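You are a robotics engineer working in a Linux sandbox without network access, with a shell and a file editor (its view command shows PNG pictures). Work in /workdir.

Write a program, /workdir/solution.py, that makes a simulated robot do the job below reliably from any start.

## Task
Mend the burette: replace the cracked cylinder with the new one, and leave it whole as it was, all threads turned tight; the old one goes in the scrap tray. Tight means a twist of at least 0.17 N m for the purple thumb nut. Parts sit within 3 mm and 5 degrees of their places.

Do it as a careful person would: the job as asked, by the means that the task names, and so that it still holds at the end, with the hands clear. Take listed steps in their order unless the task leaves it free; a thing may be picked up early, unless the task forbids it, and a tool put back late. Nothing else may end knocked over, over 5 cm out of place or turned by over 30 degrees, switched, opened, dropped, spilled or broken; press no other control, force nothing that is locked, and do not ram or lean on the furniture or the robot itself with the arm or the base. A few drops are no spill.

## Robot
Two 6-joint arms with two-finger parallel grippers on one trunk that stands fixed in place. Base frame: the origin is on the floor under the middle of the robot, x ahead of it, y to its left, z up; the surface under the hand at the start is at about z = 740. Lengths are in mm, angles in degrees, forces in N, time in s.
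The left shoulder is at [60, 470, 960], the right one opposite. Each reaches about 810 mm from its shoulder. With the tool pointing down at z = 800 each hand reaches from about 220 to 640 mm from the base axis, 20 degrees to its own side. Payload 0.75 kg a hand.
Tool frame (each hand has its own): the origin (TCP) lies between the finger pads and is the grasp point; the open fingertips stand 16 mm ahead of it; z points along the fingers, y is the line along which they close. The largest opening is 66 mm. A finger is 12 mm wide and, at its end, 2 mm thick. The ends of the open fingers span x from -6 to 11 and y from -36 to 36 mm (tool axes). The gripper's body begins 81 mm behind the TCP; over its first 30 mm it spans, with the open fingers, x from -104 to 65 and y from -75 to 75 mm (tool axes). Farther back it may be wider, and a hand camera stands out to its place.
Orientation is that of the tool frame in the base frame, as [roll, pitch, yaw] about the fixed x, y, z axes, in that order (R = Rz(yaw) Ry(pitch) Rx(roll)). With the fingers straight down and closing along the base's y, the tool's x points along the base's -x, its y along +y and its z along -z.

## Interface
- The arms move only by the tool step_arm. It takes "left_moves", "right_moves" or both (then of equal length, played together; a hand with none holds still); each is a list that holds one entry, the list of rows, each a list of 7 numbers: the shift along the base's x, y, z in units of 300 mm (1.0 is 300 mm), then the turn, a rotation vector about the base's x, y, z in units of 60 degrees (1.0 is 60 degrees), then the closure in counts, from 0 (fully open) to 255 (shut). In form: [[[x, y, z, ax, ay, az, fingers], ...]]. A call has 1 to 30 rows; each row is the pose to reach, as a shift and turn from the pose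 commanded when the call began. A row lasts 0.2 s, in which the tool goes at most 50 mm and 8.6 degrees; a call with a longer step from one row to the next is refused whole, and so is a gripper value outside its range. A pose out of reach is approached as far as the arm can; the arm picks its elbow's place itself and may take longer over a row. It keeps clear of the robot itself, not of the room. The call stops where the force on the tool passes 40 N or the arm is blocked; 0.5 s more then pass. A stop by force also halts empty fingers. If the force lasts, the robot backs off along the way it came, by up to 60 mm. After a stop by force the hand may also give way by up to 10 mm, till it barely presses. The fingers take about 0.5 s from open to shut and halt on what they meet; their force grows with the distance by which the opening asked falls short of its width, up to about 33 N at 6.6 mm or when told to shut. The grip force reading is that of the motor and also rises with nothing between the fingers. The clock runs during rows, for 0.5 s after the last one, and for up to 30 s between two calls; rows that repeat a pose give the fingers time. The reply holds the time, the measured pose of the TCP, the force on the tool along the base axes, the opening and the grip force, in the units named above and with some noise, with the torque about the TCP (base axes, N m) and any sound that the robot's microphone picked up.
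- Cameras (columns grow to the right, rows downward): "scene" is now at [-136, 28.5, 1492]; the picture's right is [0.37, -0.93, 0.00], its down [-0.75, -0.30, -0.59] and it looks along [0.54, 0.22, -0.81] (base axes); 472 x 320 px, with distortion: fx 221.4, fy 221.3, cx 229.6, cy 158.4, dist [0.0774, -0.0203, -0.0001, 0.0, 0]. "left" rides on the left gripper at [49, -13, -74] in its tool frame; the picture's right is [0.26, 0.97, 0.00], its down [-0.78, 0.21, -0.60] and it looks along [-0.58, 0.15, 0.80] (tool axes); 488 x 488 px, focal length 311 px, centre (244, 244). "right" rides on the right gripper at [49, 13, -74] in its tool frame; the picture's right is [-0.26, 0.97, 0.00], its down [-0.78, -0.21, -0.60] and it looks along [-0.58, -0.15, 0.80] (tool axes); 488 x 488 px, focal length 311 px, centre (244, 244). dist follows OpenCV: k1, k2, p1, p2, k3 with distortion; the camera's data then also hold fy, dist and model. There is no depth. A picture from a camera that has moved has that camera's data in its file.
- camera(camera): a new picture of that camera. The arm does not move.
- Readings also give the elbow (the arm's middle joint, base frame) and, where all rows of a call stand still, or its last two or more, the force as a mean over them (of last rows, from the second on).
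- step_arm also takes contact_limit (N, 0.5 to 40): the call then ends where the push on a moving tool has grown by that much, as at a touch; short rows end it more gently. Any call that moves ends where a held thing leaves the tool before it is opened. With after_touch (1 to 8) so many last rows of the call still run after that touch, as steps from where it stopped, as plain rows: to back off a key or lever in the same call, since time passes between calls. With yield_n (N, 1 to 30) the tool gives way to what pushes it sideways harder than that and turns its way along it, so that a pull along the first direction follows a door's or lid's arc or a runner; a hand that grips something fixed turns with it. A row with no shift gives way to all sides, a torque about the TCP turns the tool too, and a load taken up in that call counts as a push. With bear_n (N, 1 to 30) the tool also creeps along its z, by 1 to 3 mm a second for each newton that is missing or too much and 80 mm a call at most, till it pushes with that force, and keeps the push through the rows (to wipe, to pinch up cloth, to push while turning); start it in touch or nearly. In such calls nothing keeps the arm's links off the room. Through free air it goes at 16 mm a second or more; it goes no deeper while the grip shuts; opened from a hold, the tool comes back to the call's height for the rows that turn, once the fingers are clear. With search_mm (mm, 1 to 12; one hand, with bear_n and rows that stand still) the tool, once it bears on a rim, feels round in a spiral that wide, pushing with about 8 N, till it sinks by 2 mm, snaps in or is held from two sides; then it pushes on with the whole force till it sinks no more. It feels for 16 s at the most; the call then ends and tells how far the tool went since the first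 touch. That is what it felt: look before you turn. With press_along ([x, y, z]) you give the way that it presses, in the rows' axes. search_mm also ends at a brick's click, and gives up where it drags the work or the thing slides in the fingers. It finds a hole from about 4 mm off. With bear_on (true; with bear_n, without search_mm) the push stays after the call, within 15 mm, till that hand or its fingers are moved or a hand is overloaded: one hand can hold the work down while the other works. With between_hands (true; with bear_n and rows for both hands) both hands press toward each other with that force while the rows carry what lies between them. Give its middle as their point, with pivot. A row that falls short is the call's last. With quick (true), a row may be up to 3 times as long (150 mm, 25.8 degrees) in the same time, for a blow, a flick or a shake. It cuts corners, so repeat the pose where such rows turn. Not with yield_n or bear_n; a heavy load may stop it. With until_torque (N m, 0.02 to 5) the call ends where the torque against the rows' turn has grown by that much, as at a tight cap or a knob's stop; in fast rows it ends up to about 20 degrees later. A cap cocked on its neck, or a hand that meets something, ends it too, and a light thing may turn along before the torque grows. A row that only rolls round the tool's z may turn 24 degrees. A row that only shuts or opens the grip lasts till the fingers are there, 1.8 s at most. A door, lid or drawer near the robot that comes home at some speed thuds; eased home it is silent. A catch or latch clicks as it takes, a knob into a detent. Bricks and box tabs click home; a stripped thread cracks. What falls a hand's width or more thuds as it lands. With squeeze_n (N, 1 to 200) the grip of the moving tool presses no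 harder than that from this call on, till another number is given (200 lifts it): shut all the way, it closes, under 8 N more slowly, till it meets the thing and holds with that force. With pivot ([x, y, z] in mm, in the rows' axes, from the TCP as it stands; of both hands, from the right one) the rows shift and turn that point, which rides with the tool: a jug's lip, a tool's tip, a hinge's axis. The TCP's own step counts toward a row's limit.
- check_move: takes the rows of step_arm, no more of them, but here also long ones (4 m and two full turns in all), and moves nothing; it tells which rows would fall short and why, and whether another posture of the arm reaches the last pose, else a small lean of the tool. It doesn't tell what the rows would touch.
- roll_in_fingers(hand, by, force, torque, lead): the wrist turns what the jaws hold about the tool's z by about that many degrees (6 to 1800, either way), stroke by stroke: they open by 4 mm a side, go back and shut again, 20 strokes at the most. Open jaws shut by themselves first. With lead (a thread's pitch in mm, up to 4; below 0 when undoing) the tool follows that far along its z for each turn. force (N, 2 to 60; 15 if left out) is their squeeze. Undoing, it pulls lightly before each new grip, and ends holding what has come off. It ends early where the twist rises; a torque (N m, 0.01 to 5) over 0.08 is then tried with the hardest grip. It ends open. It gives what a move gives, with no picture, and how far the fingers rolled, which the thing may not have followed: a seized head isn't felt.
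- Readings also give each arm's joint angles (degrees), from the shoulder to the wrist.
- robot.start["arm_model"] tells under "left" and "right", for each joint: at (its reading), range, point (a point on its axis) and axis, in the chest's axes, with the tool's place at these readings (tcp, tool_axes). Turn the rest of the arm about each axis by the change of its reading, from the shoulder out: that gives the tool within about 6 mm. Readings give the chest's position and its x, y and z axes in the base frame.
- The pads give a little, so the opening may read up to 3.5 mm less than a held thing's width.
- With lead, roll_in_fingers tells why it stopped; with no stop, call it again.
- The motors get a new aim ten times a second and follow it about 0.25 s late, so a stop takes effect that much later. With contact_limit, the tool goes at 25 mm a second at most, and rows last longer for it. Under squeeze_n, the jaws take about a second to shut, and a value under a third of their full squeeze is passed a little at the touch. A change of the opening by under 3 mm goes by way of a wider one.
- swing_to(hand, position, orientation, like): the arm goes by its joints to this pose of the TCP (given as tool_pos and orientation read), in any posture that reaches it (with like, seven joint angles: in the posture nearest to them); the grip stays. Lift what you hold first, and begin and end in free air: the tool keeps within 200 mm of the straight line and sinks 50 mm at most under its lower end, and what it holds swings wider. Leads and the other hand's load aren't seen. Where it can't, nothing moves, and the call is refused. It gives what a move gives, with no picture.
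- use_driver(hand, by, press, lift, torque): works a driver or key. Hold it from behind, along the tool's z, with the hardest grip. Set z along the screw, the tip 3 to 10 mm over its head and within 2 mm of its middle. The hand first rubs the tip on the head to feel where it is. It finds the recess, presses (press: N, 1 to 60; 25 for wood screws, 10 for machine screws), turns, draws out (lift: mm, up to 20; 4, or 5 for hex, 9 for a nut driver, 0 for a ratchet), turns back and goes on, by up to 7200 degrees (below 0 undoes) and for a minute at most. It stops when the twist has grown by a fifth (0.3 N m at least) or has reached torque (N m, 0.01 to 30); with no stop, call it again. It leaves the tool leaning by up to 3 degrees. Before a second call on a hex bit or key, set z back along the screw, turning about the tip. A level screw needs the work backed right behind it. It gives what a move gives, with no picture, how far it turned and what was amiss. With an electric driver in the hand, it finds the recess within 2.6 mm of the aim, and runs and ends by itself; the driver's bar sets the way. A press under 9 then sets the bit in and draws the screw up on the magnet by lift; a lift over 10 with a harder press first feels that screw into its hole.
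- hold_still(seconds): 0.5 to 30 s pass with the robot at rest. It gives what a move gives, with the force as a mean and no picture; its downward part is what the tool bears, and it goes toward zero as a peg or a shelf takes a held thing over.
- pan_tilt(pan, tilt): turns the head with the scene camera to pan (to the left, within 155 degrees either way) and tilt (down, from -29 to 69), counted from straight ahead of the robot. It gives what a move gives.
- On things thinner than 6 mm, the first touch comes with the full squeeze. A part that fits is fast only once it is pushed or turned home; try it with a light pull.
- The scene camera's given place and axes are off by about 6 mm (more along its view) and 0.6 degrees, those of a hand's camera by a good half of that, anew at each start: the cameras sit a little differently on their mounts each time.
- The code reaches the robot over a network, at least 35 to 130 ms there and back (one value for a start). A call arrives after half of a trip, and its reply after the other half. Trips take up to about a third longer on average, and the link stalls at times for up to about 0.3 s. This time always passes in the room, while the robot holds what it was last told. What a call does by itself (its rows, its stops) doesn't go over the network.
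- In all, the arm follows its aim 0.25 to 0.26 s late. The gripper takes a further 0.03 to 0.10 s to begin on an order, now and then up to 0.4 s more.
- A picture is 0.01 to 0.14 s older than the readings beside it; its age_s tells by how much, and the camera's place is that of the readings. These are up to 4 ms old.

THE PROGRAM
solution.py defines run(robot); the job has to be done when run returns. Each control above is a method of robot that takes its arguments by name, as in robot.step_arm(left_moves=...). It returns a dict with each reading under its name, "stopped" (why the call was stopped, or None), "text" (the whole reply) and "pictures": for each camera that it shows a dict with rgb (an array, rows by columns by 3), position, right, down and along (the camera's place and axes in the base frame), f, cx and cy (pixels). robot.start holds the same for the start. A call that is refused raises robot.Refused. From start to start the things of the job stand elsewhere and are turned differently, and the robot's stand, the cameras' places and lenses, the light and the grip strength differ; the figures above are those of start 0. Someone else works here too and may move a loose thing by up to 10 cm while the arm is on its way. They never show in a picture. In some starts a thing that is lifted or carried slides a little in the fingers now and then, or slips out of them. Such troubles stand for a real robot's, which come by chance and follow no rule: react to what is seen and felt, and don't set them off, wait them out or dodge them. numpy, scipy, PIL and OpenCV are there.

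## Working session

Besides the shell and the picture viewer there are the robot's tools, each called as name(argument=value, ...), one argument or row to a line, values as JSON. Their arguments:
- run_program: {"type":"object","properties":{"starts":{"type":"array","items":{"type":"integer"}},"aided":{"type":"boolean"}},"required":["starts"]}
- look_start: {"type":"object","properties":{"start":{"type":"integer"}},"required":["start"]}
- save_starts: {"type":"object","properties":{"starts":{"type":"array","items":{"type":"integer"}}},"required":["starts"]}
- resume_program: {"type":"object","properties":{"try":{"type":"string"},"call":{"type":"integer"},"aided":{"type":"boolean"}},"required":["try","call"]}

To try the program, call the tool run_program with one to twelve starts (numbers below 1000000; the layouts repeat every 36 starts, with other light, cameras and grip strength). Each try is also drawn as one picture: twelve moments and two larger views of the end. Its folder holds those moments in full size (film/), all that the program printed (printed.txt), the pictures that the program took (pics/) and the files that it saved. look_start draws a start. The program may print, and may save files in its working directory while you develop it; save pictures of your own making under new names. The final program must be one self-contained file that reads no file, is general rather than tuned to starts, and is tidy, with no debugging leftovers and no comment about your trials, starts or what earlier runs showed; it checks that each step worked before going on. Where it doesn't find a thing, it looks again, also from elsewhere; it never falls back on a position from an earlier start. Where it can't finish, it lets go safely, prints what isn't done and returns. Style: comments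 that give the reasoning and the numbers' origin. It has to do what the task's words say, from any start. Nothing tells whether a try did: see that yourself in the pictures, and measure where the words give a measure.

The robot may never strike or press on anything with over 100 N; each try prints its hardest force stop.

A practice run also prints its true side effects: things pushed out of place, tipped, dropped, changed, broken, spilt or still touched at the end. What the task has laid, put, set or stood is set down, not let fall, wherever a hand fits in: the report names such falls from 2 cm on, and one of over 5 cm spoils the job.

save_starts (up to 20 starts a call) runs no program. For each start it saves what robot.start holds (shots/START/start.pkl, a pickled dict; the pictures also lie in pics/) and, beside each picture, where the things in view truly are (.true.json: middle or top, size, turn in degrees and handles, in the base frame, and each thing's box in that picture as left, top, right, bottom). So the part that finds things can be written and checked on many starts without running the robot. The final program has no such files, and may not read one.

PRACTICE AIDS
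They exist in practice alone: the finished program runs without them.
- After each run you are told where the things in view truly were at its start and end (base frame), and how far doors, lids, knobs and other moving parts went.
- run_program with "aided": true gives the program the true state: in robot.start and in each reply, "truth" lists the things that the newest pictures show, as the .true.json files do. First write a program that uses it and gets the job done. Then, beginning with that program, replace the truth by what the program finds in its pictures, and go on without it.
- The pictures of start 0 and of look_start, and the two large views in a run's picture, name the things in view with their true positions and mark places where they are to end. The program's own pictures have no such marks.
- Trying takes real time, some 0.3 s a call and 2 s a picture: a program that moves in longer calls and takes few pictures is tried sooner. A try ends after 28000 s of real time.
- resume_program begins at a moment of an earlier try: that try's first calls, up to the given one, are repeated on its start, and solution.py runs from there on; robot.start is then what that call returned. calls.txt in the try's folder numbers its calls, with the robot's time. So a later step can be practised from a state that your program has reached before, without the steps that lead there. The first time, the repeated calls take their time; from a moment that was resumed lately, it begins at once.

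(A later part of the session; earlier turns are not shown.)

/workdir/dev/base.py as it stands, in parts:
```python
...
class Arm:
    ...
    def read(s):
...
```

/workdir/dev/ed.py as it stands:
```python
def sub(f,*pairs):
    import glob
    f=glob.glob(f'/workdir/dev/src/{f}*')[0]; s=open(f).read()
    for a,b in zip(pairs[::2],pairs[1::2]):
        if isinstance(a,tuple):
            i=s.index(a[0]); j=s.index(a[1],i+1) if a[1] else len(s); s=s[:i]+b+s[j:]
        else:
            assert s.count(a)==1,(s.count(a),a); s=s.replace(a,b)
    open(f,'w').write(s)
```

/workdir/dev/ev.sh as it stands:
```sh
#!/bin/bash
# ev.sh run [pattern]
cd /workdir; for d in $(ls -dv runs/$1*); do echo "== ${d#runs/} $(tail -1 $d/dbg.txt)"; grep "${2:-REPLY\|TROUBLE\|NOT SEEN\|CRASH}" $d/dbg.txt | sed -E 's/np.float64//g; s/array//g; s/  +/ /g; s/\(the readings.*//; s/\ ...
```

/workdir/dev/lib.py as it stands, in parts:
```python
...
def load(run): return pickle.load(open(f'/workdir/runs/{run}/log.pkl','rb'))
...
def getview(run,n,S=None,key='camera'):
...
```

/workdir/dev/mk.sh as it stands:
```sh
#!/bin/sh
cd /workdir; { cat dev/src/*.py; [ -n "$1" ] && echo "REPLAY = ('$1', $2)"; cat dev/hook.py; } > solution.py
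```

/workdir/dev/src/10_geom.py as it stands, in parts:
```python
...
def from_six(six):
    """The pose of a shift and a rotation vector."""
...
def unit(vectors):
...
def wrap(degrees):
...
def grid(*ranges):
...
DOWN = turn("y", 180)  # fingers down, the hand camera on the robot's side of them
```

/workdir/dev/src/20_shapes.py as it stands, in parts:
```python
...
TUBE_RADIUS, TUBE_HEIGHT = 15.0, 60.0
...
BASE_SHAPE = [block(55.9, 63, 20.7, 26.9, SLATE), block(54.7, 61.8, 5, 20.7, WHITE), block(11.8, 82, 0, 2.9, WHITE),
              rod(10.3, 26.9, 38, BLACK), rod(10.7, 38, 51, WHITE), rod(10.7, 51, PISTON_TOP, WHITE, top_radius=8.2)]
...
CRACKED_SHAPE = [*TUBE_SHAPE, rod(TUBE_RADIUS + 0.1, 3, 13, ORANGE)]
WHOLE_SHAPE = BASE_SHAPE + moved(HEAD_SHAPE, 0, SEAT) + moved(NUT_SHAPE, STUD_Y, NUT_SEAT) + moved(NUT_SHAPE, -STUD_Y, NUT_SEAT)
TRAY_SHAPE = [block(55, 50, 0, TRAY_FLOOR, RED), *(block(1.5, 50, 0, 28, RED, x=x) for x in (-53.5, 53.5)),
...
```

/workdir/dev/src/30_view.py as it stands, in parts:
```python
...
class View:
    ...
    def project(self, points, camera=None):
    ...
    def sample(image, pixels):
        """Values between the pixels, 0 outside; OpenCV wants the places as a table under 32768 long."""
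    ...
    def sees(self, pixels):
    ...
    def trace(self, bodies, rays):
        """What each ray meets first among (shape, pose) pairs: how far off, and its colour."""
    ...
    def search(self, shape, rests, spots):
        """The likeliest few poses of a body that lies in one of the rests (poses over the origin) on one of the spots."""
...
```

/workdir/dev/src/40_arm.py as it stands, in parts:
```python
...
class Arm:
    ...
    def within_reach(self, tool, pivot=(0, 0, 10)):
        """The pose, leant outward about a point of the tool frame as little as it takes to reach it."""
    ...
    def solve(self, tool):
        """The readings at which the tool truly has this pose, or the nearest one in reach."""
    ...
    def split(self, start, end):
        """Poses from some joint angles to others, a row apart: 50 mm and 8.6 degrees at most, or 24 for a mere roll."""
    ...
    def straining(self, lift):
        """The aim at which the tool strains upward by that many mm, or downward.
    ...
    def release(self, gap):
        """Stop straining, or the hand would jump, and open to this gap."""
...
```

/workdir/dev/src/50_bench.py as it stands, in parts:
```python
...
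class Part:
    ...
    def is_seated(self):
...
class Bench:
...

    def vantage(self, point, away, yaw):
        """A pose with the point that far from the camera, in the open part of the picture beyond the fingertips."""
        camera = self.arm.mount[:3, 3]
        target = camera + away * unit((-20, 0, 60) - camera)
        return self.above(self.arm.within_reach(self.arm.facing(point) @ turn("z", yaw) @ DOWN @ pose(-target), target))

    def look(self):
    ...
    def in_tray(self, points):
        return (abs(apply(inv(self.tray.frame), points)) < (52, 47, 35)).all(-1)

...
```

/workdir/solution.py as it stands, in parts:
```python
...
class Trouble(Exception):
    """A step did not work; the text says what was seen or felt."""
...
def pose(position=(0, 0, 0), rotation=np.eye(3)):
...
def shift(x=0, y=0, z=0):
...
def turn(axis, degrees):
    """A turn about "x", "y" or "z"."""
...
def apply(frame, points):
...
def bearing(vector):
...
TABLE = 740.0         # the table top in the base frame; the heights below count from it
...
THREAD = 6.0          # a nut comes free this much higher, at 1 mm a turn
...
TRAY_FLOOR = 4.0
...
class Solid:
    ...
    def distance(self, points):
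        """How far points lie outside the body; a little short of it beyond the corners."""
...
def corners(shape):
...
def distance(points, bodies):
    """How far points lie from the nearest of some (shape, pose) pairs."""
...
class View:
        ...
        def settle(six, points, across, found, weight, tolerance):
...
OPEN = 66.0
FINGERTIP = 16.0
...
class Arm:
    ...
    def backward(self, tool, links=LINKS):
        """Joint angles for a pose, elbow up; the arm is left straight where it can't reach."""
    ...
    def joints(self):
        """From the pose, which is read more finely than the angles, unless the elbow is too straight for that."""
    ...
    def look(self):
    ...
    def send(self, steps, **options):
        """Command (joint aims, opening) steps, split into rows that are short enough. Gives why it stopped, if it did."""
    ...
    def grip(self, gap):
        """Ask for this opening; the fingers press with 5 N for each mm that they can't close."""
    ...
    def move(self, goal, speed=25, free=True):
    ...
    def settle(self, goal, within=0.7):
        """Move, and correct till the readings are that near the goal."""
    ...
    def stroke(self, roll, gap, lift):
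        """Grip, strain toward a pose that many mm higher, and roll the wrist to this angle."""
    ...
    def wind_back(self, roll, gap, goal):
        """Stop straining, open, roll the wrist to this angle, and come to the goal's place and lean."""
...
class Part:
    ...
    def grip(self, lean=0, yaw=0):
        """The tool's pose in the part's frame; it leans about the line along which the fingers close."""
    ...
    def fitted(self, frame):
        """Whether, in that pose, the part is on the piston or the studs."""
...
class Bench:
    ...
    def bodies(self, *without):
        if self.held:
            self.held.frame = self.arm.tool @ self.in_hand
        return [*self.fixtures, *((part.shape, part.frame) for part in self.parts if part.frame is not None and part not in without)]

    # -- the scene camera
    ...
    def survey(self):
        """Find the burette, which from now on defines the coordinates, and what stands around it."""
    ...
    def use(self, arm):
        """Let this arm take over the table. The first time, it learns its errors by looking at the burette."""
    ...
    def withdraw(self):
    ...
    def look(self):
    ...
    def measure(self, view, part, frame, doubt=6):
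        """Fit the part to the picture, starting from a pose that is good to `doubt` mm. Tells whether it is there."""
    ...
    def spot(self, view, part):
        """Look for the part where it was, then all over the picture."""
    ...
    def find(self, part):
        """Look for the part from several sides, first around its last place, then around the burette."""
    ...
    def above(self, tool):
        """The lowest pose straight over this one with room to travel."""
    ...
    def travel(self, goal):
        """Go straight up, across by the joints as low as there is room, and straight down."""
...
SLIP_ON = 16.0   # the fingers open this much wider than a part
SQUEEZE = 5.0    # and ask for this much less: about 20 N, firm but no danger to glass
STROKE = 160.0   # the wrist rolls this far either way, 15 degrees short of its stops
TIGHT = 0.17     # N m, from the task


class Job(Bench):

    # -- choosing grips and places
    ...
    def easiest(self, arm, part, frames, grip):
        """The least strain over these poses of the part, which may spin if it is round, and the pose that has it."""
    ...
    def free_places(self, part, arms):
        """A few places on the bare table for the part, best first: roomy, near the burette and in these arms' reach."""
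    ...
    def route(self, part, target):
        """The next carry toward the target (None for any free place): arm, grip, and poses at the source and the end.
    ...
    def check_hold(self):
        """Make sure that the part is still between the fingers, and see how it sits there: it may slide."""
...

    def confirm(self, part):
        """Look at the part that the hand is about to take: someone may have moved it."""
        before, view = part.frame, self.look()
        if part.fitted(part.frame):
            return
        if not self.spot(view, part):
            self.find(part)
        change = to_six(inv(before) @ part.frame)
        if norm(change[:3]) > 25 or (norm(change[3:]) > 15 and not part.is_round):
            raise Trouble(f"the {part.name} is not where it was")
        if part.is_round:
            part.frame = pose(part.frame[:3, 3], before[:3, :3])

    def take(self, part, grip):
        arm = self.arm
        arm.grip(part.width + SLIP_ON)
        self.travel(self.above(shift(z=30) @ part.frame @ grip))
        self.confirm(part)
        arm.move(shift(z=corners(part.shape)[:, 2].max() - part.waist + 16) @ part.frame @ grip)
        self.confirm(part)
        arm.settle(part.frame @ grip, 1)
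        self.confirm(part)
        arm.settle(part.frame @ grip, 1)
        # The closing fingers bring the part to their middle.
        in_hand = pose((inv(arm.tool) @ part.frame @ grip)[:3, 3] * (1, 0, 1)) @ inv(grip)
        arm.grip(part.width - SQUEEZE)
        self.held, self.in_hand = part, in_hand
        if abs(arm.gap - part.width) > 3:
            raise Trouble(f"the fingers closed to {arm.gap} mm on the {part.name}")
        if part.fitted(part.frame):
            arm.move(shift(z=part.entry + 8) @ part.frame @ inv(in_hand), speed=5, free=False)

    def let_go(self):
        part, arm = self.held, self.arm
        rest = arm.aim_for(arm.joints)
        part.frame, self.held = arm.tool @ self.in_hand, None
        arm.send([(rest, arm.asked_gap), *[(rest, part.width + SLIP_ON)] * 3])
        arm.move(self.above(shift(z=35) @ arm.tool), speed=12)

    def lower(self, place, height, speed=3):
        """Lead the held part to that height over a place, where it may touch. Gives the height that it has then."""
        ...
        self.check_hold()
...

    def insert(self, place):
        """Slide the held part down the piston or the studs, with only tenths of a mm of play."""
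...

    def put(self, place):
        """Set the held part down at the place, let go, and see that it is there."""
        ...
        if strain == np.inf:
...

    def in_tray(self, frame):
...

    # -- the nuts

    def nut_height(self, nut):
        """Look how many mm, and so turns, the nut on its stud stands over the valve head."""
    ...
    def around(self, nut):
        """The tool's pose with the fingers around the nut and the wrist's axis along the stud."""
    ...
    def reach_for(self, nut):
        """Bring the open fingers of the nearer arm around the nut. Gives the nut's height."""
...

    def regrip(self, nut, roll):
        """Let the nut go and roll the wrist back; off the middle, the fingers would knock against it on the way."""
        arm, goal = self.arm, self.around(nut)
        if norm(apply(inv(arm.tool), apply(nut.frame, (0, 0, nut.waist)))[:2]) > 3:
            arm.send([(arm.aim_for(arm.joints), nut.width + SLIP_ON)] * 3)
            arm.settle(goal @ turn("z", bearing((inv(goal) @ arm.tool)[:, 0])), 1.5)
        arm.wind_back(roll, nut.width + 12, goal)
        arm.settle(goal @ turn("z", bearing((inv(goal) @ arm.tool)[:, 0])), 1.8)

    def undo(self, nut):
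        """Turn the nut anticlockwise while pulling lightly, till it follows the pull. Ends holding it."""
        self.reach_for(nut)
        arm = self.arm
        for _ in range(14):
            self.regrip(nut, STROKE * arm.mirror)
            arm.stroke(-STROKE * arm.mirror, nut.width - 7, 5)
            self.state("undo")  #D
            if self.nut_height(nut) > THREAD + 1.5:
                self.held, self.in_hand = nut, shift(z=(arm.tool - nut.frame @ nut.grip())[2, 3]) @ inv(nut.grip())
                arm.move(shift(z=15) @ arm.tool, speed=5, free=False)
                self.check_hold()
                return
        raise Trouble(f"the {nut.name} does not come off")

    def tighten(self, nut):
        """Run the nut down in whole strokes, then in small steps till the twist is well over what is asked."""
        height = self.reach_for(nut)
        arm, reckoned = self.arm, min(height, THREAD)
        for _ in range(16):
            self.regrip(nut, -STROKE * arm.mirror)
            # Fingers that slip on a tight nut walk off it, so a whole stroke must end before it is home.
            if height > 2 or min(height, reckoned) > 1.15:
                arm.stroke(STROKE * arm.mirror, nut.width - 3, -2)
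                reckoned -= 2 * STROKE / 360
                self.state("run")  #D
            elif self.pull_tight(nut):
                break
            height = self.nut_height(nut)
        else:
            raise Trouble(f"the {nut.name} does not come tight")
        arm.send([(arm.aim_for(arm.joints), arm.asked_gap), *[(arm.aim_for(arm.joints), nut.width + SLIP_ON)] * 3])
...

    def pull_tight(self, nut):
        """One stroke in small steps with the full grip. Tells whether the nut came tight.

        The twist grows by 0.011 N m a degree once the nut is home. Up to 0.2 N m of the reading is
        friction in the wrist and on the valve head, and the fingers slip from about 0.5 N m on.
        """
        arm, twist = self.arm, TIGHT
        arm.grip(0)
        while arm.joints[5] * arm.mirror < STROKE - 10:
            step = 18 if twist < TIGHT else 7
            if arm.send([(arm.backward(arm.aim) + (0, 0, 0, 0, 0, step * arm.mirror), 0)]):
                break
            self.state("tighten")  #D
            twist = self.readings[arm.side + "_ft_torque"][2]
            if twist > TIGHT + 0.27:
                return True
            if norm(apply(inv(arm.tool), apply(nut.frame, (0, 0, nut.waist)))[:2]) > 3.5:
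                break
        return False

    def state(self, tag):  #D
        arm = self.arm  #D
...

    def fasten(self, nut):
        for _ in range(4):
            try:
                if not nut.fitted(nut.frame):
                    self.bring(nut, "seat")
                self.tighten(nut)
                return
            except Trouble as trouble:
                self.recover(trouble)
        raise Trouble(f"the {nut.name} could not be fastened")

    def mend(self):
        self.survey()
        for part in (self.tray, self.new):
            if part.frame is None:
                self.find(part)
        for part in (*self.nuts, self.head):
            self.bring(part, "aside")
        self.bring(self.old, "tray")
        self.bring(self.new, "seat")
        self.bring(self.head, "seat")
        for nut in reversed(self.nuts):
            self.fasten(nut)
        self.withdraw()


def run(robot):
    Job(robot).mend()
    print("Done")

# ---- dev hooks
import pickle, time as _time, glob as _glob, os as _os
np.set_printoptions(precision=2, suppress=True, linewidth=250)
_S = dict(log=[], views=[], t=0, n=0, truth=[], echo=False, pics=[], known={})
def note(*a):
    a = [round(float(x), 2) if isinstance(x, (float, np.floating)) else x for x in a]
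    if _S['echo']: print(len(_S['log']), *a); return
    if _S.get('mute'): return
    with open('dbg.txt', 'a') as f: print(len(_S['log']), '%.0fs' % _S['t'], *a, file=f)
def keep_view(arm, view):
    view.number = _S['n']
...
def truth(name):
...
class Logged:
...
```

```bash
cd /workdir && python3 - <<'E'
exec(open('dev/ed.py').read())
sub('50',"""        return [*self.fixtures, *((part.shape, part.frame) for part in self.parts if part.frame is not None and part not in without)]
""","""        known = (part for part in self.parts if part.frame is not None and not (part.lost and part.fell))
        return [*self.fixtures, *((part.shape, part.frame) for part in known if part not in without)]
""")
sub('60',
("    def confirm(","    def lower("),'''    def confirm(self, part):
        """Look at the part that the hand is about to take: someone may have moved it."""
        view = self.look()
        if not (part.fitted(part.frame) and view.anchored or self.measure(view, part, [part.frame])):
            part.lost = not self.spot(view, part)
            raise Trouble(f"the {part.name} is not where it was")

    def close_on(self, part, grip):
        """Come down around the part in three steps, with a look after each, and grip it."""
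        arm = self.arm
        arm.grip(part.width + SLIP_ON)
        self.travel(self.above(shift(z=30) @ part.frame @ grip))
        self.confirm(part)
        top = apply(part.frame, corners(part.shape))[:, 2].max() - apply(part.frame, (0, 0, part.waist))[2]
        arm.move(shift(z=top + FINGERTIP) @ part.frame @ grip)
        for _ in range(2):
            self.confirm(part)
            arm.settle(part.frame @ grip, 1)
        # The closing fingers bring the part to their middle.
        in_hand = pose((inv(arm.tool) @ part.frame @ grip)[:3, 3] * (1, 0, 1)) @ inv(grip)
        arm.grip(part.width - SQUEEZE)
        if abs(arm.gap - part.width) > 3:
            raise Trouble(f"the fingers closed to {arm.gap} mm on the {part.name}")
        self.held, self.in_hand = part, in_hand

    def take(self, part, grip):
        self.close_on(part, grip)
        if part.fitted(part.frame):
            self.arm.move(shift(z=part.entry + 8) @ part.frame @ inv(self.in_hand), speed=5, free=False)

    def let_go(self):
        part, arm = self.held, self.arm
        part.frame, self.held = arm.tool @ self.in_hand, None
        arm.release(part.width + SLIP_ON)
        arm.move(self.above(shift(z=35) @ arm.tool), speed=12)

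''',
("    def put(","    # -- the nuts"),'''    def check_place(self, view, place):
        """See that nothing has been moved onto the place for the held part, nor the tray from under it."""
        into_tray = self.in_tray(place[:3, 3])
        before = self.tray.frame
        for other in self.parts:
            if other is not self.held and not other.fitted(other.frame) and norm((other.frame - place)[:2, 3]) < 160 + other.radius:
                if not self.spot(view, other) and into_tray and other is self.tray:
                    self.find(other)
        if into_tray and norm((self.tray.frame - before)[:2, 3]) > 20:
            raise Trouble("the scrap tray is not where it was")
        if not into_tray and distance(place[:3, 3] + (0, 0, 10), self.bodies(self.held)) < self.held.radius + 8:
            raise Trouble(f"the place for the {self.held.name} is no longer free")

    def put(self, place):
        """Set the held part down at the place, let go, and see where it then is."""
        part, arm = self.held, self.arm
        strain, place = self.easiest(arm, part, [place], inv(self.in_hand))
        note("put", part.name, strain, place[:3, 3])  #D
        if strain == np.inf:
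            raise Trouble(f"the {part.name} can't be set down as it is held")
        over = self.above(shift(z=part.entry * part.fitted(place) + 8) @ place @ inv(self.in_hand))
        self.travel(over)
        view = self.check_hold()
        if part.fitted(place):
            self.insert(place)
        else:
            self.check_place(view, place)
            if norm((arm.tool - over)[:2, 3]) > 20:
                self.travel(over)
            arm.settle(shift(z=8) @ place @ inv(self.in_hand), 2)
            self.check_hold()
            self.lower(place, -3.5, speed=4)
        self.let_go()
        part.fell = False
        part.lost = not self.measure(self.look(), part, [place], 2 if part.fitted(place) else 4)

    def bring(self, part, where):
        """One move toward having the part on its "seat", in the "tray", or "aside". Tells whether it was there already."""
        if part.lost:
            self.find(part)
        if not self.held and {"seat": part.is_seated(), "tray": self.in_tray(part.frame[:3, 3]) and not part.fell,
                              "aside": part.frame[2, 3] < TABLE + 20}[where]:
            return True
        target = {"seat": part.seat, "tray": self.tray.frame @ shift(z=TRAY_FLOOR), "aside": None}[where]
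        if part in self.nuts and where == "aside" and not self.held and part.fitted(part.frame):
            self.undo(part)
        if self.held:
            places = [target] * (target is not None) + self.free_places(part, [self.arm])
            place = next((place for place in places if self.easiest(self.arm, part, [place], inv(self.in_hand))[0] < np.inf), places[0])
        else:
            arm, grip, part.frame, place = self.route(part, target)
            planned_blind = arm not in self.ready
            self.use(arm)
            if planned_blind:  # now that the arm knows its errors, another grip may be better
                return False
            self.take(part, grip)
        self.put(place)
        return False

''',
("    def regrip(","    def pull_tight"),'''    def regrip(self, nut, roll):
        """Let the nut go and roll the wrist back; off the middle, the fingers would knock against it on the way."""
        arm, goal = self.arm, self.around(nut)
        if self.off_middle(nut) > 3:
            arm.release(nut.width + SLIP_ON)
            arm.settle(goal @ turn("z", bearing((inv(goal) @ arm.tool)[:, 0])), 1.5)
        arm.wind_back(roll, nut.width + 12, goal)
        arm.settle(goal @ turn("z", bearing((inv(goal) @ arm.tool)[:, 0])), 1.8)

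    def off_middle(self, nut):
        return norm(apply(inv(self.arm.tool) @ nut.frame, nut.middle)[:2])

    def undo(self, nut):
        """Turn the nut anticlockwise till it follows a light pull. Ends holding it."""
        height = reckoned = self.reach_for(nut)
        arm, pull = self.arm, 6
        for _ in range(14):
            self.regrip(nut, STROKE * arm.mirror)
            # Only a tight nut needs the hardest grip.
            arm.stroke(-STROKE * arm.mirror, nut.width - (7 if height < 1 else 4), 0)
            self.state("undo")  #D
            height, reckoned = self.nut_height(nut), reckoned + 2 * STROKE / 360
            if height > THREAD - 0.3 or (reckoned > THREAD and height > THREAD - 1.2):
                if self.pull_off(nut, pull):
                    return
                pull = min(pull + 1, 9)
        raise Trouble(f"the {nut.name} does not come off")

    def pull_off(self, nut, pull):
        """Strain upward by that many mm, and lift the nut off its stud if it follows. Tells whether it did."""
        arm, start = self.arm, self.arm.tool
        arm.send([(arm.straining(pull), nut.width - SQUEEZE)] * 4)
        note("pull", pull, "rise", (arm.tool - start)[2, 3], "F", self.readings[arm.side + "_wrist_force"], truth("nut"))  #D
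        if (arm.tool - start)[2, 3] < 0.6 * pull:
            return False
        self.held, self.in_hand = nut, shift(z=(start - nut.frame @ nut.grip())[2, 3]) @ inv(nut.grip())
        arm.move(shift(z=20) @ start, speed=5, free=False)
        if (arm.tool - start)[2, 3] < 12:
            self.held = None
            return False
        self.check_hold()
        return True

    def tighten(self, nut):
        """Run the nut down in whole strokes, then in small steps till the twist is well over what is asked."""
        height = self.reach_for(nut)
        arm, reckoned, twists = self.arm, min(height, THREAD), []
        for _ in range(18):
            self.regrip(nut, -STROKE * arm.mirror)
            # Fingers that slip on a tight nut walk off it, so a whole stroke must end before it is home.
            if height > 2 or min(height, reckoned) > 1.15:
                arm.stroke(STROKE * arm.mirror, nut.width - 3, -2)
                reckoned -= 2 * STROKE / 360
                self.state("run")  #D
            else:
                twists.append(self.pull_tight(nut))
                # A weak grip slips before the full twist; a little less, three times over, does as well.
                if twists[-1] > FULL_TWIST or sum(twist > FULL_TWIST - 0.1 for twist in twists) >= 3:
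                    break
            height = self.nut_height(nut)
        else:
            raise Trouble(f"the {nut.name} does not come tight")
        arm.release(nut.width + SLIP_ON)
        arm.move(self.above(shift(z=25) @ arm.tool), speed=12)
        if self.nut_height(nut) > 1.5:
            raise Trouble(f"the {nut.name} has jammed above the valve head")
        return True

''',
("    def pull_tight","    def state("),'''    def pull_tight(self, nut):
        """One stroke in small steps with the hardest grip. Gives the greatest twist that was read.

        Once the nut is home the twist grows by 0.011 N m a degree, so then the steps are smaller still.
        """
        arm, twists = self.arm, [TIGHT]
        arm.grip(0)
        while arm.joints[5] * arm.mirror < STROKE - 10 and twists[-1] < FULL_TWIST:
            step = 18 if twists[-1] < TIGHT else 7
            if arm.send([(arm.backward(arm.aim) + (0, 0, 0, 0, 0, step * arm.mirror), 0)]):
                break
            self.state("tighten")  #D
            twists.append(self.readings[arm.side + "_ft_torque"][2])
            if self.off_middle(nut) > 3.5:
                break
        return max(twists)

''',
("    def fasten(",None),'''    def fasten(self, nut):
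        return self.bring(nut, "seat") and self.tighten(nut)

    # -- the whole

    def recover(self):
        """After a step that failed: get the hand clear, keeping hold of a part that it still has."""
        part, arm = self.held, self.arm
        if part and arm.gap < part.width - 3:
            part.frame, part.lost, part.fell, self.held = arm.tool @ self.in_hand, True, True, None
        if arm:
            with contextlib.suppress(Trouble):
                if not self.held and arm.gap > arm.asked_gap + 2:
                    arm.release(min(arm.gap + SLIP_ON, OPEN))
                arm.move(self.above(arm.tool), speed=10, free=False)
            if self.misses >= 2:
                self.ready.discard(arm)

    def insist(self, step, *arguments):
        """Repeat a step till it tells that it is done; give up when the same trouble keeps coming back."""
        troubles = []
        for _ in range(20):
            try:
                if step(*arguments):
                    return
            except Trouble as trouble:
                note("TROUBLE", trouble)  #D
                self.recover()
                troubles.append(str(trouble))
                if troubles.count(troubles[-1]) > 3:
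                    raise
                print(f"Trying again: {trouble}.")
        raise Trouble("many tries have not helped")

    def take_stock(self):
        if not self.parts:
            self.survey()
        for part in self.parts:
            if part.lost:
                self.find(part)
        return True

    def leave(self):
        """Set down what is still held, and take the hand away."""
        if self.held:
            self.put(self.free_places(self.held, [self.arm])[0])
        self.withdraw()
        return True

    def steps(self):
        """The job as what each step is to bring about, the step, and its arguments."""
        return [*((f"take off the {part.name}", self.bring, part, "aside") for part in (*self.nuts, self.head)),
                ("put the cracked cylinder in the scrap tray", self.bring, self.old, "tray"),
                ("fit the new cylinder", self.bring, self.new, "seat"),
                ("put the valve head back", self.bring, self.head, "seat"),
                *((f"put the {nut.name} back and tighten it", self.fasten, nut) for nut in reversed(self.nuts))]

    def mend(self):
        left = [("mend the burette",)]
        try:
            self.insist(self.take_stock)
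            left = self.steps()
            while left:
                self.insist(*left[0][1:])
                left.pop(0)
            print("The burette is mended.")
        except Trouble as trouble:
            print(f"Giving up: {trouble}. Not done: {'; '.join(step[0] for step in left)}.")
        try:
            self.insist(self.leave)
        except Trouble as trouble:
            print(f"The hand is not clear: {trouble}.")


def run(robot):
    Job(robot).mend()
''',
"TIGHT = 0.17     # N m, from the task\n","""TIGHT = 0.17     # N m, from the task
# Up to 0.15 N m of the twist that is read is friction in the wrist and on the valve head, and the
# fingers slip from about 0.47 N m on.
FULL_TWIST = TIGHT + 0.275
""")
E
sed -i 's/REPLY\\|TROUBLE\\|NOT SEEN\\|CRASH/REPLY\\|TROUBLE\\|CRASH/' dev/ev.sh; dev/mk.sh && python3 -c "
import ast;ast.parse(open('solution.py').read())" && python3 - <<'E'
import sys; exec(open('/workdir/dev/lib.py').read())
_n=note
def note(*a):
    if a[0] in('locate','burette','TROUBLE','nut'): _n(*a[:7])
try: Job(Logged(None,('021_start3',30))).mend()
except ReplayEnd as e: print(e)
E
```

```text
4 burette [436.2  114.01 740.     0.    -0.    -0.35] 0.74 40
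10 locate left pic 4 [-8.02 14.83  1.37 -2.01  0.42  1.77] share 0.79 251
12 locate left pic 5 [-1.92  0.91 -0.43  0.04  0.1   0.03] share 0.90 239
14 locate left pic 6 [-1.45  0.2  -0.58  0.07 -0.14  0.04] share 0.91 342
replay diverged at 15: camera step_arm
```

```bash
cd /workdir && python3 - <<'E'
exec(open('dev/ed.py').read())
sub('50',"< (52, 47, 35))","< (52, 47, 40))")
sub('60','"tray": self.in_tray(part.frame[:3, 3]) and not part.fell,\n                              "aside": part.frame[2, 3] < TABLE + 20}','"aside": part.frame[2, 3] < TABLE + 20,\n                              "tray": self.in_tray(apply(part.frame, part.middle)) and not part.fell}',
"    # -- the nuts\n",'''    # -- the scale

    def face_scale(self):
        """One move toward having the new cylinder's scale at the front, as the old one had it. Tells whether it is there."""
        arm, tube = self.arm, self.new
        front, middle = bearing(-self.burette[:, 0]), apply(tube.seat, tube.middle)
        self.travel(self.vantage(middle, 140, wrap(front - bearing(arm.shoulder - middle)), lean=20))
        view = self.look()
        self.measure(view, tube, [tube.seat], 2)
        facing = view.scale_bearing(pose(tube.frame[:3, 3]), self.bodies(tube))
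        note("scale", "pic", view.number, facing, front, truth("new cyl"))  #D
        # The studs leave the fingers 55 degrees to either side. A scale out of sight is at least that far round.
        angle = 110 if facing is None else np.clip(wrap(front - facing), -110, 110)
        if abs(angle) < 3:
            return True
        # A light grip with the very tips: farther down, the fingers would not pass the studs.
        level = shift(z=TUBE_HEIGHT - 10 + FINGERTIP) @ tube.seat
        start = min((level @ turn("z", yaw - angle / 2) @ DOWN for yaw in (-90, 90)), key=lambda tool: abs(arm.solve(tool)[5] - arm.mirror * angle / 2))
        arm.grip(tube.width + 8)
        self.travel(self.above(start))
        arm.settle(shift(z=14) @ start, 1)
        self.look()
        arm.settle(start, 1)
        arm.stroke(arm.joints[5] - arm.mirror * angle, tube.width - 2.5, 0)
        self.state("scale turn")  #D
        arm.release(tube.width + 8)
        arm.move(self.above(arm.tool), speed=10)
        return False

    # -- the nuts
''',
"""                ("put the valve head back",""","""                ("turn its scale to the front", self.face_scale),
                ("put the valve head back",""")
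sub('50','def vantage(self, point, away, yaw):','def vantage(self, point, away, yaw, lean=0):',
"""        return self.above(self.arm.within_reach(self.arm.facing(point) @ turn("z", yaw) @ DOWN @ pose(-target), target))
""","""        tool = self.arm.facing(point) @ turn("z", yaw) @ turn("y", -lean) @ DOWN @ pose(-target)
        return self.above(self.arm.within_reach(tool, target))
""")
sub('20',"WHOLE_SHAPE = ","""# The ink on a cylinder, as from and to (degrees from its front), height and thickness: ticks, then numerals.
SCALE = [*((-19 if tick % 2 else -30, -5, 13.7 + 6.6 * tick, 1) for tick in range(7)), (0, 10, 26.9, 4), (0, 22, 40.1, 4), (0, 22, 53.3, 4)]
WHOLE_SHAPE = """)
open('dev/src/30_view.py','a').write('''
    def scale_bearing(self, foot, others):
        """The bearing of the scale on a cylinder that stands at this pose, or None if it is out of sight."""
        angle, height = grid(range(360), np.arange(9, 58, 0.5)).T
        outward = np.c_[np.cos(np.radians(angle)), np.sin(np.radians(angle)), 0 * angle]
        points = apply(foot, TUBE_RADIUS * outward + height[:, None] * (0, 0, 1))
        rays, pixels = points - self.camera[:3, 3], self.project(points)
        seen = ((unit(rays[:, :2]) * outward[:, :2]).sum(1) < -0.3) & self.sees(pixels) & (self.trace(others, rays)[0] > 1)
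        ink = sum((first <= wrap(angle)) * (wrap(angle) <= last) * (abs(height - level) <= thick / 2) / thick ** 0.5
                  for first, last, level, thick in SCALE)

        def streaks(values):
            """The unrolled wall less its local mean up and down: what shows through the glass is mostly upright."""
            wall = cv2.GaussianBlur(values.reshape(360, -1).astype(float), (5, 1), 1)
            return wall - cv2.blur(wall, (13, 1))

        seen, ink = seen.reshape(360, -1), streaks(ink)
        dark = np.clip(-streaks(self.sample(self.colour, pixels)[:, 0]), -0.1, 0.1) * seen
        inked = abs(ink).sum(1, keepdims=True) > 0
        scores = [(wall * ink).sum() / norm(ink) / np.hypot(norm(wall * inked), 0.5)
                  for wall in (np.roll(dark, -degrees, 0) for degrees in range(360))]
        self.scale = (np.argmax(scores), max(scores), dark)  #D
        note("ink", *self.scale[:2])  #D
        return np.argmax(scores) if max(scores) > 0.4 else None
''')
E
cat > dev/an25.py <<'E'
import sys; exec(open('/workdir/dev/lib.py').read()); note=lambda *a:None
out=[];T=[]
for r in sorted(glob.glob('runs/021*')):
    S=load(r[5:]); txt=open(r+'/dbg.txt').read(); B=from_six(np.array(re.search(r'burette \[(.*?)\]',txt)[1].split(),float))
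    for m in re.finditer(r'measure new cylinder pic (\d+) \[.*?\] share 0\.[5-9]\d \d+ \[(.*?)\] \[\(\[.*?\], (\S+),',txt):
        view,v=getview('',int(m[1]),S); F=pose((B@from_six(np.array(m[2].split(),float)))[:3,3]); view.scale_bearing(F,[(BASE_SHAPE,B)])
        f=float(m[3])-90; out.append((round(wrap(f-bearing((view.camera-F)[:3,3]))),round(wrap(view.scale[0]-f)),round(view.scale[1]*100)))
print(' '.join('%d:%d/%d'%o for o in sorted(out)))
E
python3 dev/an25.py
```

```text
-172:138/2 -170:-177/6 -170:153/7 -169:-175/6 -131:145/9 -126:142/10 -125:101/3 -123:139/15 -111:125/11 -111:165/2 -111:165/3 -110:107/3 -101:122/12 -101:148/5 -100:78/5 -100:115/9 -99:113/11 -98:111/9 -98:136/4 -96:114/9 -88:71/15 -86:109/4 -85:5/5 -85:80/6 -70:2/21 -70:6/22 -69:1/21 -69:28/23 -30:-3/41 -30:-1/59 -30:-1/59 -29:-3/49 -29:-1/16 -29:-1/65 -29:-1/73 -26:-5/37 32:-1/82 35:-1/80 36:-1/83 37:-1/80 61:-1/70 65:0/74 65:1/77 66:-1/68
```

```bash
cd /workdir && python3 - <<'E'
exec(open('dev/ed.py').read())
sub('30',"max(scores) > 0.4","max(scores) > 0.33")
sub('20',"-19 if tick % 2 else -30, -5,","-20 if tick % 2 else -31, -6,")
sub('60','''    def face_scale(self):
        """One move toward having the new cylinder's scale at the front, as the old one had it. Tells whether it is there."""
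''','''    def face_scale(self):
        """Turn the new cylinder so that its scale reads from the front. The burette works without, so this ends nothing."""
        for _ in range(7):
            try:
                if self.turn_scale():
                    return True
            except Trouble as trouble:
                note("TROUBLE", trouble)  #D
                self.recover()
        print("The new cylinder's scale could not be turned to the front.")
        return True

    def turn_scale(self):
        """Look at the scale, and turn it by one stroke. Tells whether it was at the front already."""
''')
E
dev/mk.sh
```

```text
(no output)
```

run_program(
  starts=[1,3,9,27,12,13,17,18],
  aided=true,
)

```text
start 1: the program ran to its end; ended at 826 s after 474 calls; force stops 0; side effects: none; picture: runs/022_start1/film.png
truly, at the start (base frame, mm): new cylinder middle [362.0, -96.0, 770.0], turned -20.0 degrees; valve head middle [450.0, 20.0, 841.0], turned -90.0 degrees; purple thumb nut middle [450.0, 64.0, 850.0], turned -90.0 degrees; purple thumb nut middle [450.0, -24.0, 850.0], turned -90.0 degrees; cracked cylinder middle [450.0, 20.0, 798.0], turned -90.0 degrees; scrap top [530.0, -177.0, 744.0], turned 166.0 degrees; scrap tray middle [530.0, -177.0, 754.0], turned 166.0 degrees
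truly, at the end (base frame, mm): valve head middle [450.0, 19.0, 841.0], turned -91.0 degrees; purple thumb nut middle [450.0, 64.0, 850.0], turned -13.0 degrees; purple thumb nut middle [450.0, -24.0, 850.0], turned 93.0 degrees; cracked cylinder middle [535.0, -176.0, 774.0], turned -134.0 degrees; scrap top [530.0, -177.0, 744.0], turned 166.0 degrees; folded purple works t-shirt middle [457.0, 505.0, 769.0], turned -89.0 degrees; folded purple works t-shirt middle [452.0, 507.0, 749.0], turned -91.0 degrees; scrap tray middle [530.0, -177.0, 754.0], turned 166.0 degrees
The burette is mended.

start 3: the program ran to its end; ended at 845 s after 426 calls; force stops 0; side effects: none; picture: runs/022_start3/film.png
truly, at the start (base frame, mm): new cylinder middle [375.0, 179.0, 770.0], turned 80.0 degrees; valve head middle [450.0, 120.0, 841.0], turned -90.0 degrees; purple thumb nut middle [450.0, 164.0, 850.0], turned -90.0 degrees; purple thumb nut middle [450.0, 76.0, 850.0], turned -90.0 degrees; cracked cylinder middle [450.0, 120.0, 798.0], turned -90.0 degrees; scrap top [389.0, -32.0, 744.0], turned -129.0 degrees; scrap tray middle [389.0, -32.0, 754.0], turned -129.0 degrees; burette leaflet middle [719.0, 79.0, 873.0], turned -99.0 degrees
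truly, at the end (base frame, mm): new cylinder middle [450.0, 120.0, 798.0], turned -90.0 degrees; valve head middle [450.0, 120.0, 841.0], turned -91.0 degrees; purple thumb nut middle [450.0, 164.0, 850.0], turned 95.0 degrees; purple thumb nut middle [450.0, 76.0, 850.0], turned 72.0 degrees; cracked cylinder middle [395.0, -29.0, 774.0], turned -45.0 degrees; scrap top [389.0, -32.0, 744.0], turned -129.0 degrees; folded purple works t-shirt middle [457.0, 605.0, 769.0], turned -89.0 degrees; folded purple works t-shirt middle [452.0, 607.0, 749.0], turned -91.0 degrees
The burette is mended.

start 9: the program ran to its end; ended at 784 s after 457 calls; force stops 0; side effects: none; picture: runs/022_start9/film.png
truly, at the start (base frame, mm): new cylinder middle [557.0, -146.0, 770.0], turned 6.0 degrees; valve head middle [450.0, -80.0, 841.0], turned -90.0 degrees; purple thumb nut middle [450.0, -36.0, 850.0], turned -90.0 degrees; purple thumb nut middle [450.0, -124.0, 850.0], turned -90.0 degrees; cracked cylinder middle [450.0, -80.0, 798.0], turned -90.0 degrees; scrap top [350.0, -260.0, 744.0], turned -90.0 degrees; scrap tray middle [350.0, -260.0, 754.0], turned -90.0 degrees
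truly, at the end (base frame, mm): new cylinder middle [450.0, -80.0, 798.0], turned -89.0 degrees; valve head middle [450.0, -81.0, 841.0], turned -91.0 degrees; purple thumb nut middle [450.0, -36.0, 850.0], turned -41.0 degrees; purple thumb nut middle [450.0, -124.0, 850.0], turned 102.0 degrees; cracked cylinder middle [347.0, -261.0, 774.0], turned -132.0 degrees; scrap top [350.0, -260.0, 744.0], turned -90.0 degrees; folded purple works t-shirt middle [457.0, 405.0, 769.0], turned -89.0 degrees; scrap tray middle [350.0, -260.0, 754.0], turned -90.0 degrees; folded purple works t-shirt middle [452.0, 407.0, 749.0], turned -91.0 degrees
The burette is mended.

start 27: the program ran to its end; ended at 812 s after 468 calls; force stops 0; side effects: none; picture: runs/022_start27/film.png
truly, at the start (base frame, mm): new cylinder middle [446.0, 13.0, 770.0], turned 139.0 degrees; valve head middle [500.0, 170.0, 841.0], turned -90.0 degrees; purple thumb nut middle [500.0, 214.0, 850.0], turned -90.0 degrees; purple thumb nut middle [500.0, 126.0, 850.0], turned -90.0 degrees; cracked cylinder middle [500.0, 170.0, 798.0], turned -90.0 degrees; scrap top [581.0, -65.0, 744.0], turned 176.0 degrees; scrap tray middle [581.0, -65.0, 754.0], turned 176.0 degrees
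truly, at the end (base frame, mm): new cylinder middle [500.0, 170.0, 798.0], turned -92.0 degrees; valve head middle [500.0, 170.0, 841.0], turned -90.0 degrees; purple thumb nut middle [500.0, 214.0, 850.0], turned 114.0 degrees; purple thumb nut middle [500.0, 126.0, 850.0], turned 137.0 degrees; cracked cylinder middle [583.0, -67.0, 774.0], turned -75.0 degrees; scrap top [581.0, -65.0, 744.0], turned 176.0 degrees; folded purple works t-shirt middle [507.0, 655.0, 769.0], turned -89.0 degrees; folded purple works t-shirt middle [502.0, 657.0, 749.0], turned -91.0 degrees
Trying again: the right thumb nut is not where it was.
The burette is mended.

start 12: the program ran to its end; ended at 723 s after 394 calls; force stops 0; side effects: none; picture: runs/022_start12/film.png
truly, at the start (base frame, mm): new cylinder middle [558.0, 13.0, 770.0], turned 91.0 degrees; valve head middle [500.0, 170.0, 841.0], turned -90.0 degrees; purple thumb nut middle [500.0, 214.0, 850.0], turned -90.0 degrees; purple thumb nut middle [500.0, 126.0, 850.0], turned -90.0 degrees; cracked cylinder middle [500.0, 170.0, 798.0], turned -90.0 degrees; scrap top [400.0, -10.0, 744.0], turned -90.0 degrees; scrap tray middle [400.0, -10.0, 754.0], turned -90.0 degrees
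truly, at the end (base frame, mm): new cylinder middle [500.0, 170.0, 798.0], turned -90.0 degrees; valve head middle [500.0, 170.0, 841.0], turned -91.0 degrees; purple thumb nut middle [500.0, 214.0, 850.0], turned 82.0 degrees; purple thumb nut middle [500.0, 126.0, 850.0], turned 67.0 degrees; cracked cylinder middle [392.0, -4.0, 774.0], turned -74.0 degrees; scrap top [400.0, -10.0, 744.0], turned -90.0 degrees; folded purple works t-shirt middle [507.0, 655.0, 769.0], turned -89.0 degrees; folded purple works t-shirt middle [502.0, 657.0, 749.0], turned -91.0 degrees
The burette is mended.

start 13: the program ran to its end; ended at 688 s after 401 calls; force stops 0; side effects: none; picture: runs/022_start13/film.png
truly, at the start (base frame, mm): new cylinder middle [435.0, 292.0, 770.0], turned 89.0 degrees; valve head middle [450.0, 170.0, 841.0], turned -90.0 degrees; purple thumb nut middle [450.0, 214.0, 850.0], turned -90.0 degrees; purple thumb nut middle [450.0, 126.0, 850.0], turned -90.0 degrees; cracked cylinder middle [450.0, 170.0, 798.0], turned -90.0 degrees; scrap top [350.0, -10.0, 744.0], turned -90.0 degrees; scrap tray middle [350.0, -10.0, 754.0], turned -90.0 degrees; folded purple works t-shirt middle [457.0, 655.0, 769.0], turned -89.0 degrees
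truly, at the end (base frame, mm): new cylinder middle [450.0, 170.0, 798.0], turned -89.0 degrees; valve head middle [450.0, 170.0, 841.0], turned -91.0 degrees; purple thumb nut middle [450.0, 214.0, 850.0], turned 88.0 degrees; purple thumb nut middle [450.0, 126.0, 850.0], turned 80.0 degrees; cracked cylinder middle [352.0, -20.0, 774.0], turned -60.0 degrees; scrap top [351.0, -13.0, 744.0], turned -90.0 degrees; folded purple works t-shirt middle [457.0, 655.0, 769.0], turned -89.0 degrees; folded purple works t-shirt middle [452.0, 657.0, 749.0], turned -91.0 degrees
The burette is mended.

start 17: the program ran to its end; ended at 761 s after 418 calls; force stops 0; side effects: none; picture: runs/022_start17/film.png
truly, at the start (base frame, mm): new cylinder middle [376.0, -116.0, 770.0], turned 159.0 degrees; valve head middle [450.0, 120.0, 841.0], turned -90.0 degrees; purple thumb nut middle [450.0, 164.0, 850.0], turned -90.0 degrees; purple thumb nut middle [450.0, 76.0, 850.0], turned -90.0 degrees; cracked cylinder middle [450.0, 120.0, 798.0], turned -90.0 degrees; scrap top [367.0, 8.0, 744.0], turned 65.0 degrees; scrap tray middle [367.0, 8.0, 754.0], turned 65.0 degrees
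truly, at the end (base frame, mm): new cylinder middle [450.0, 120.0, 798.0], turned -90.0 degrees; valve head middle [450.0, 120.0, 841.0], turned -91.0 degrees; purple thumb nut middle [450.0, 164.0, 850.0], turned 56.0 degrees; purple thumb nut middle [450.0, 76.0, 850.0], turned 95.0 degrees; cracked cylinder middle [375.0, 9.0, 774.0], turned -85.0 degrees; scrap top [367.0, 7.0, 744.0], turned 65.0 degrees; folded purple works t-shirt middle [457.0, 605.0, 769.0], turned -89.0 degrees; folded purple works t-shirt middle [452.0, 607.0, 749.0], turned -91.0 degrees
The burette is mended.

start 18: the program ran to its end; ended at 712 s after 395 calls; force stops 0; side effects: none; picture: runs/022_start18/film.png
truly, at the start (base frame, mm): new cylinder middle [325.0, 230.0, 770.0], turned 43.0 degrees; valve head middle [500.0, 170.0, 841.0], turned -90.0 degrees; purple thumb nut middle [500.0, 214.0, 850.0], turned -90.0 degrees; purple thumb nut middle [500.0, 126.0, 850.0], turned -90.0 degrees; cracked cylinder middle [500.0, 170.0, 798.0], turned -90.0 degrees; scrap top [447.0, 35.0, 744.0], turned 143.0 degrees; scrap tray middle [447.0, 35.0, 754.0], turned 143.0 degrees; folded purple works t-shirt middle [507.0, 655.0, 769.0], turned -89.0 degrees; folded purple works t-shirt middle [502.0, 657.0, 749.0], turned -91.0 degrees; burette leaflet middle [714.0, 116.0, 873.0], turned -80.0 degrees
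truly, at the end (base frame, mm): new cylinder middle [500.0, 170.0, 798.0], turned -90.0 degrees; valve head middle [500.0, 169.0, 841.0], turned -91.0 degrees; purple thumb nut middle [500.0, 214.0, 850.0], turned 78.0 degrees; purple thumb nut middle [500.0, 126.0, 850.0], turned 151.0 degrees; cracked cylinder middle [452.0, 35.0, 774.0], turned -52.0 degrees; scrap top [447.0, 35.0, 744.0], turned 143.0 degrees; folded purple works t-shirt middle [507.0, 655.0, 769.0], turned -89.0 degrees; folded purple works t-shirt middle [502.0, 657.0, 749.0], turned -91.0 degrees
The burette is mended.
```

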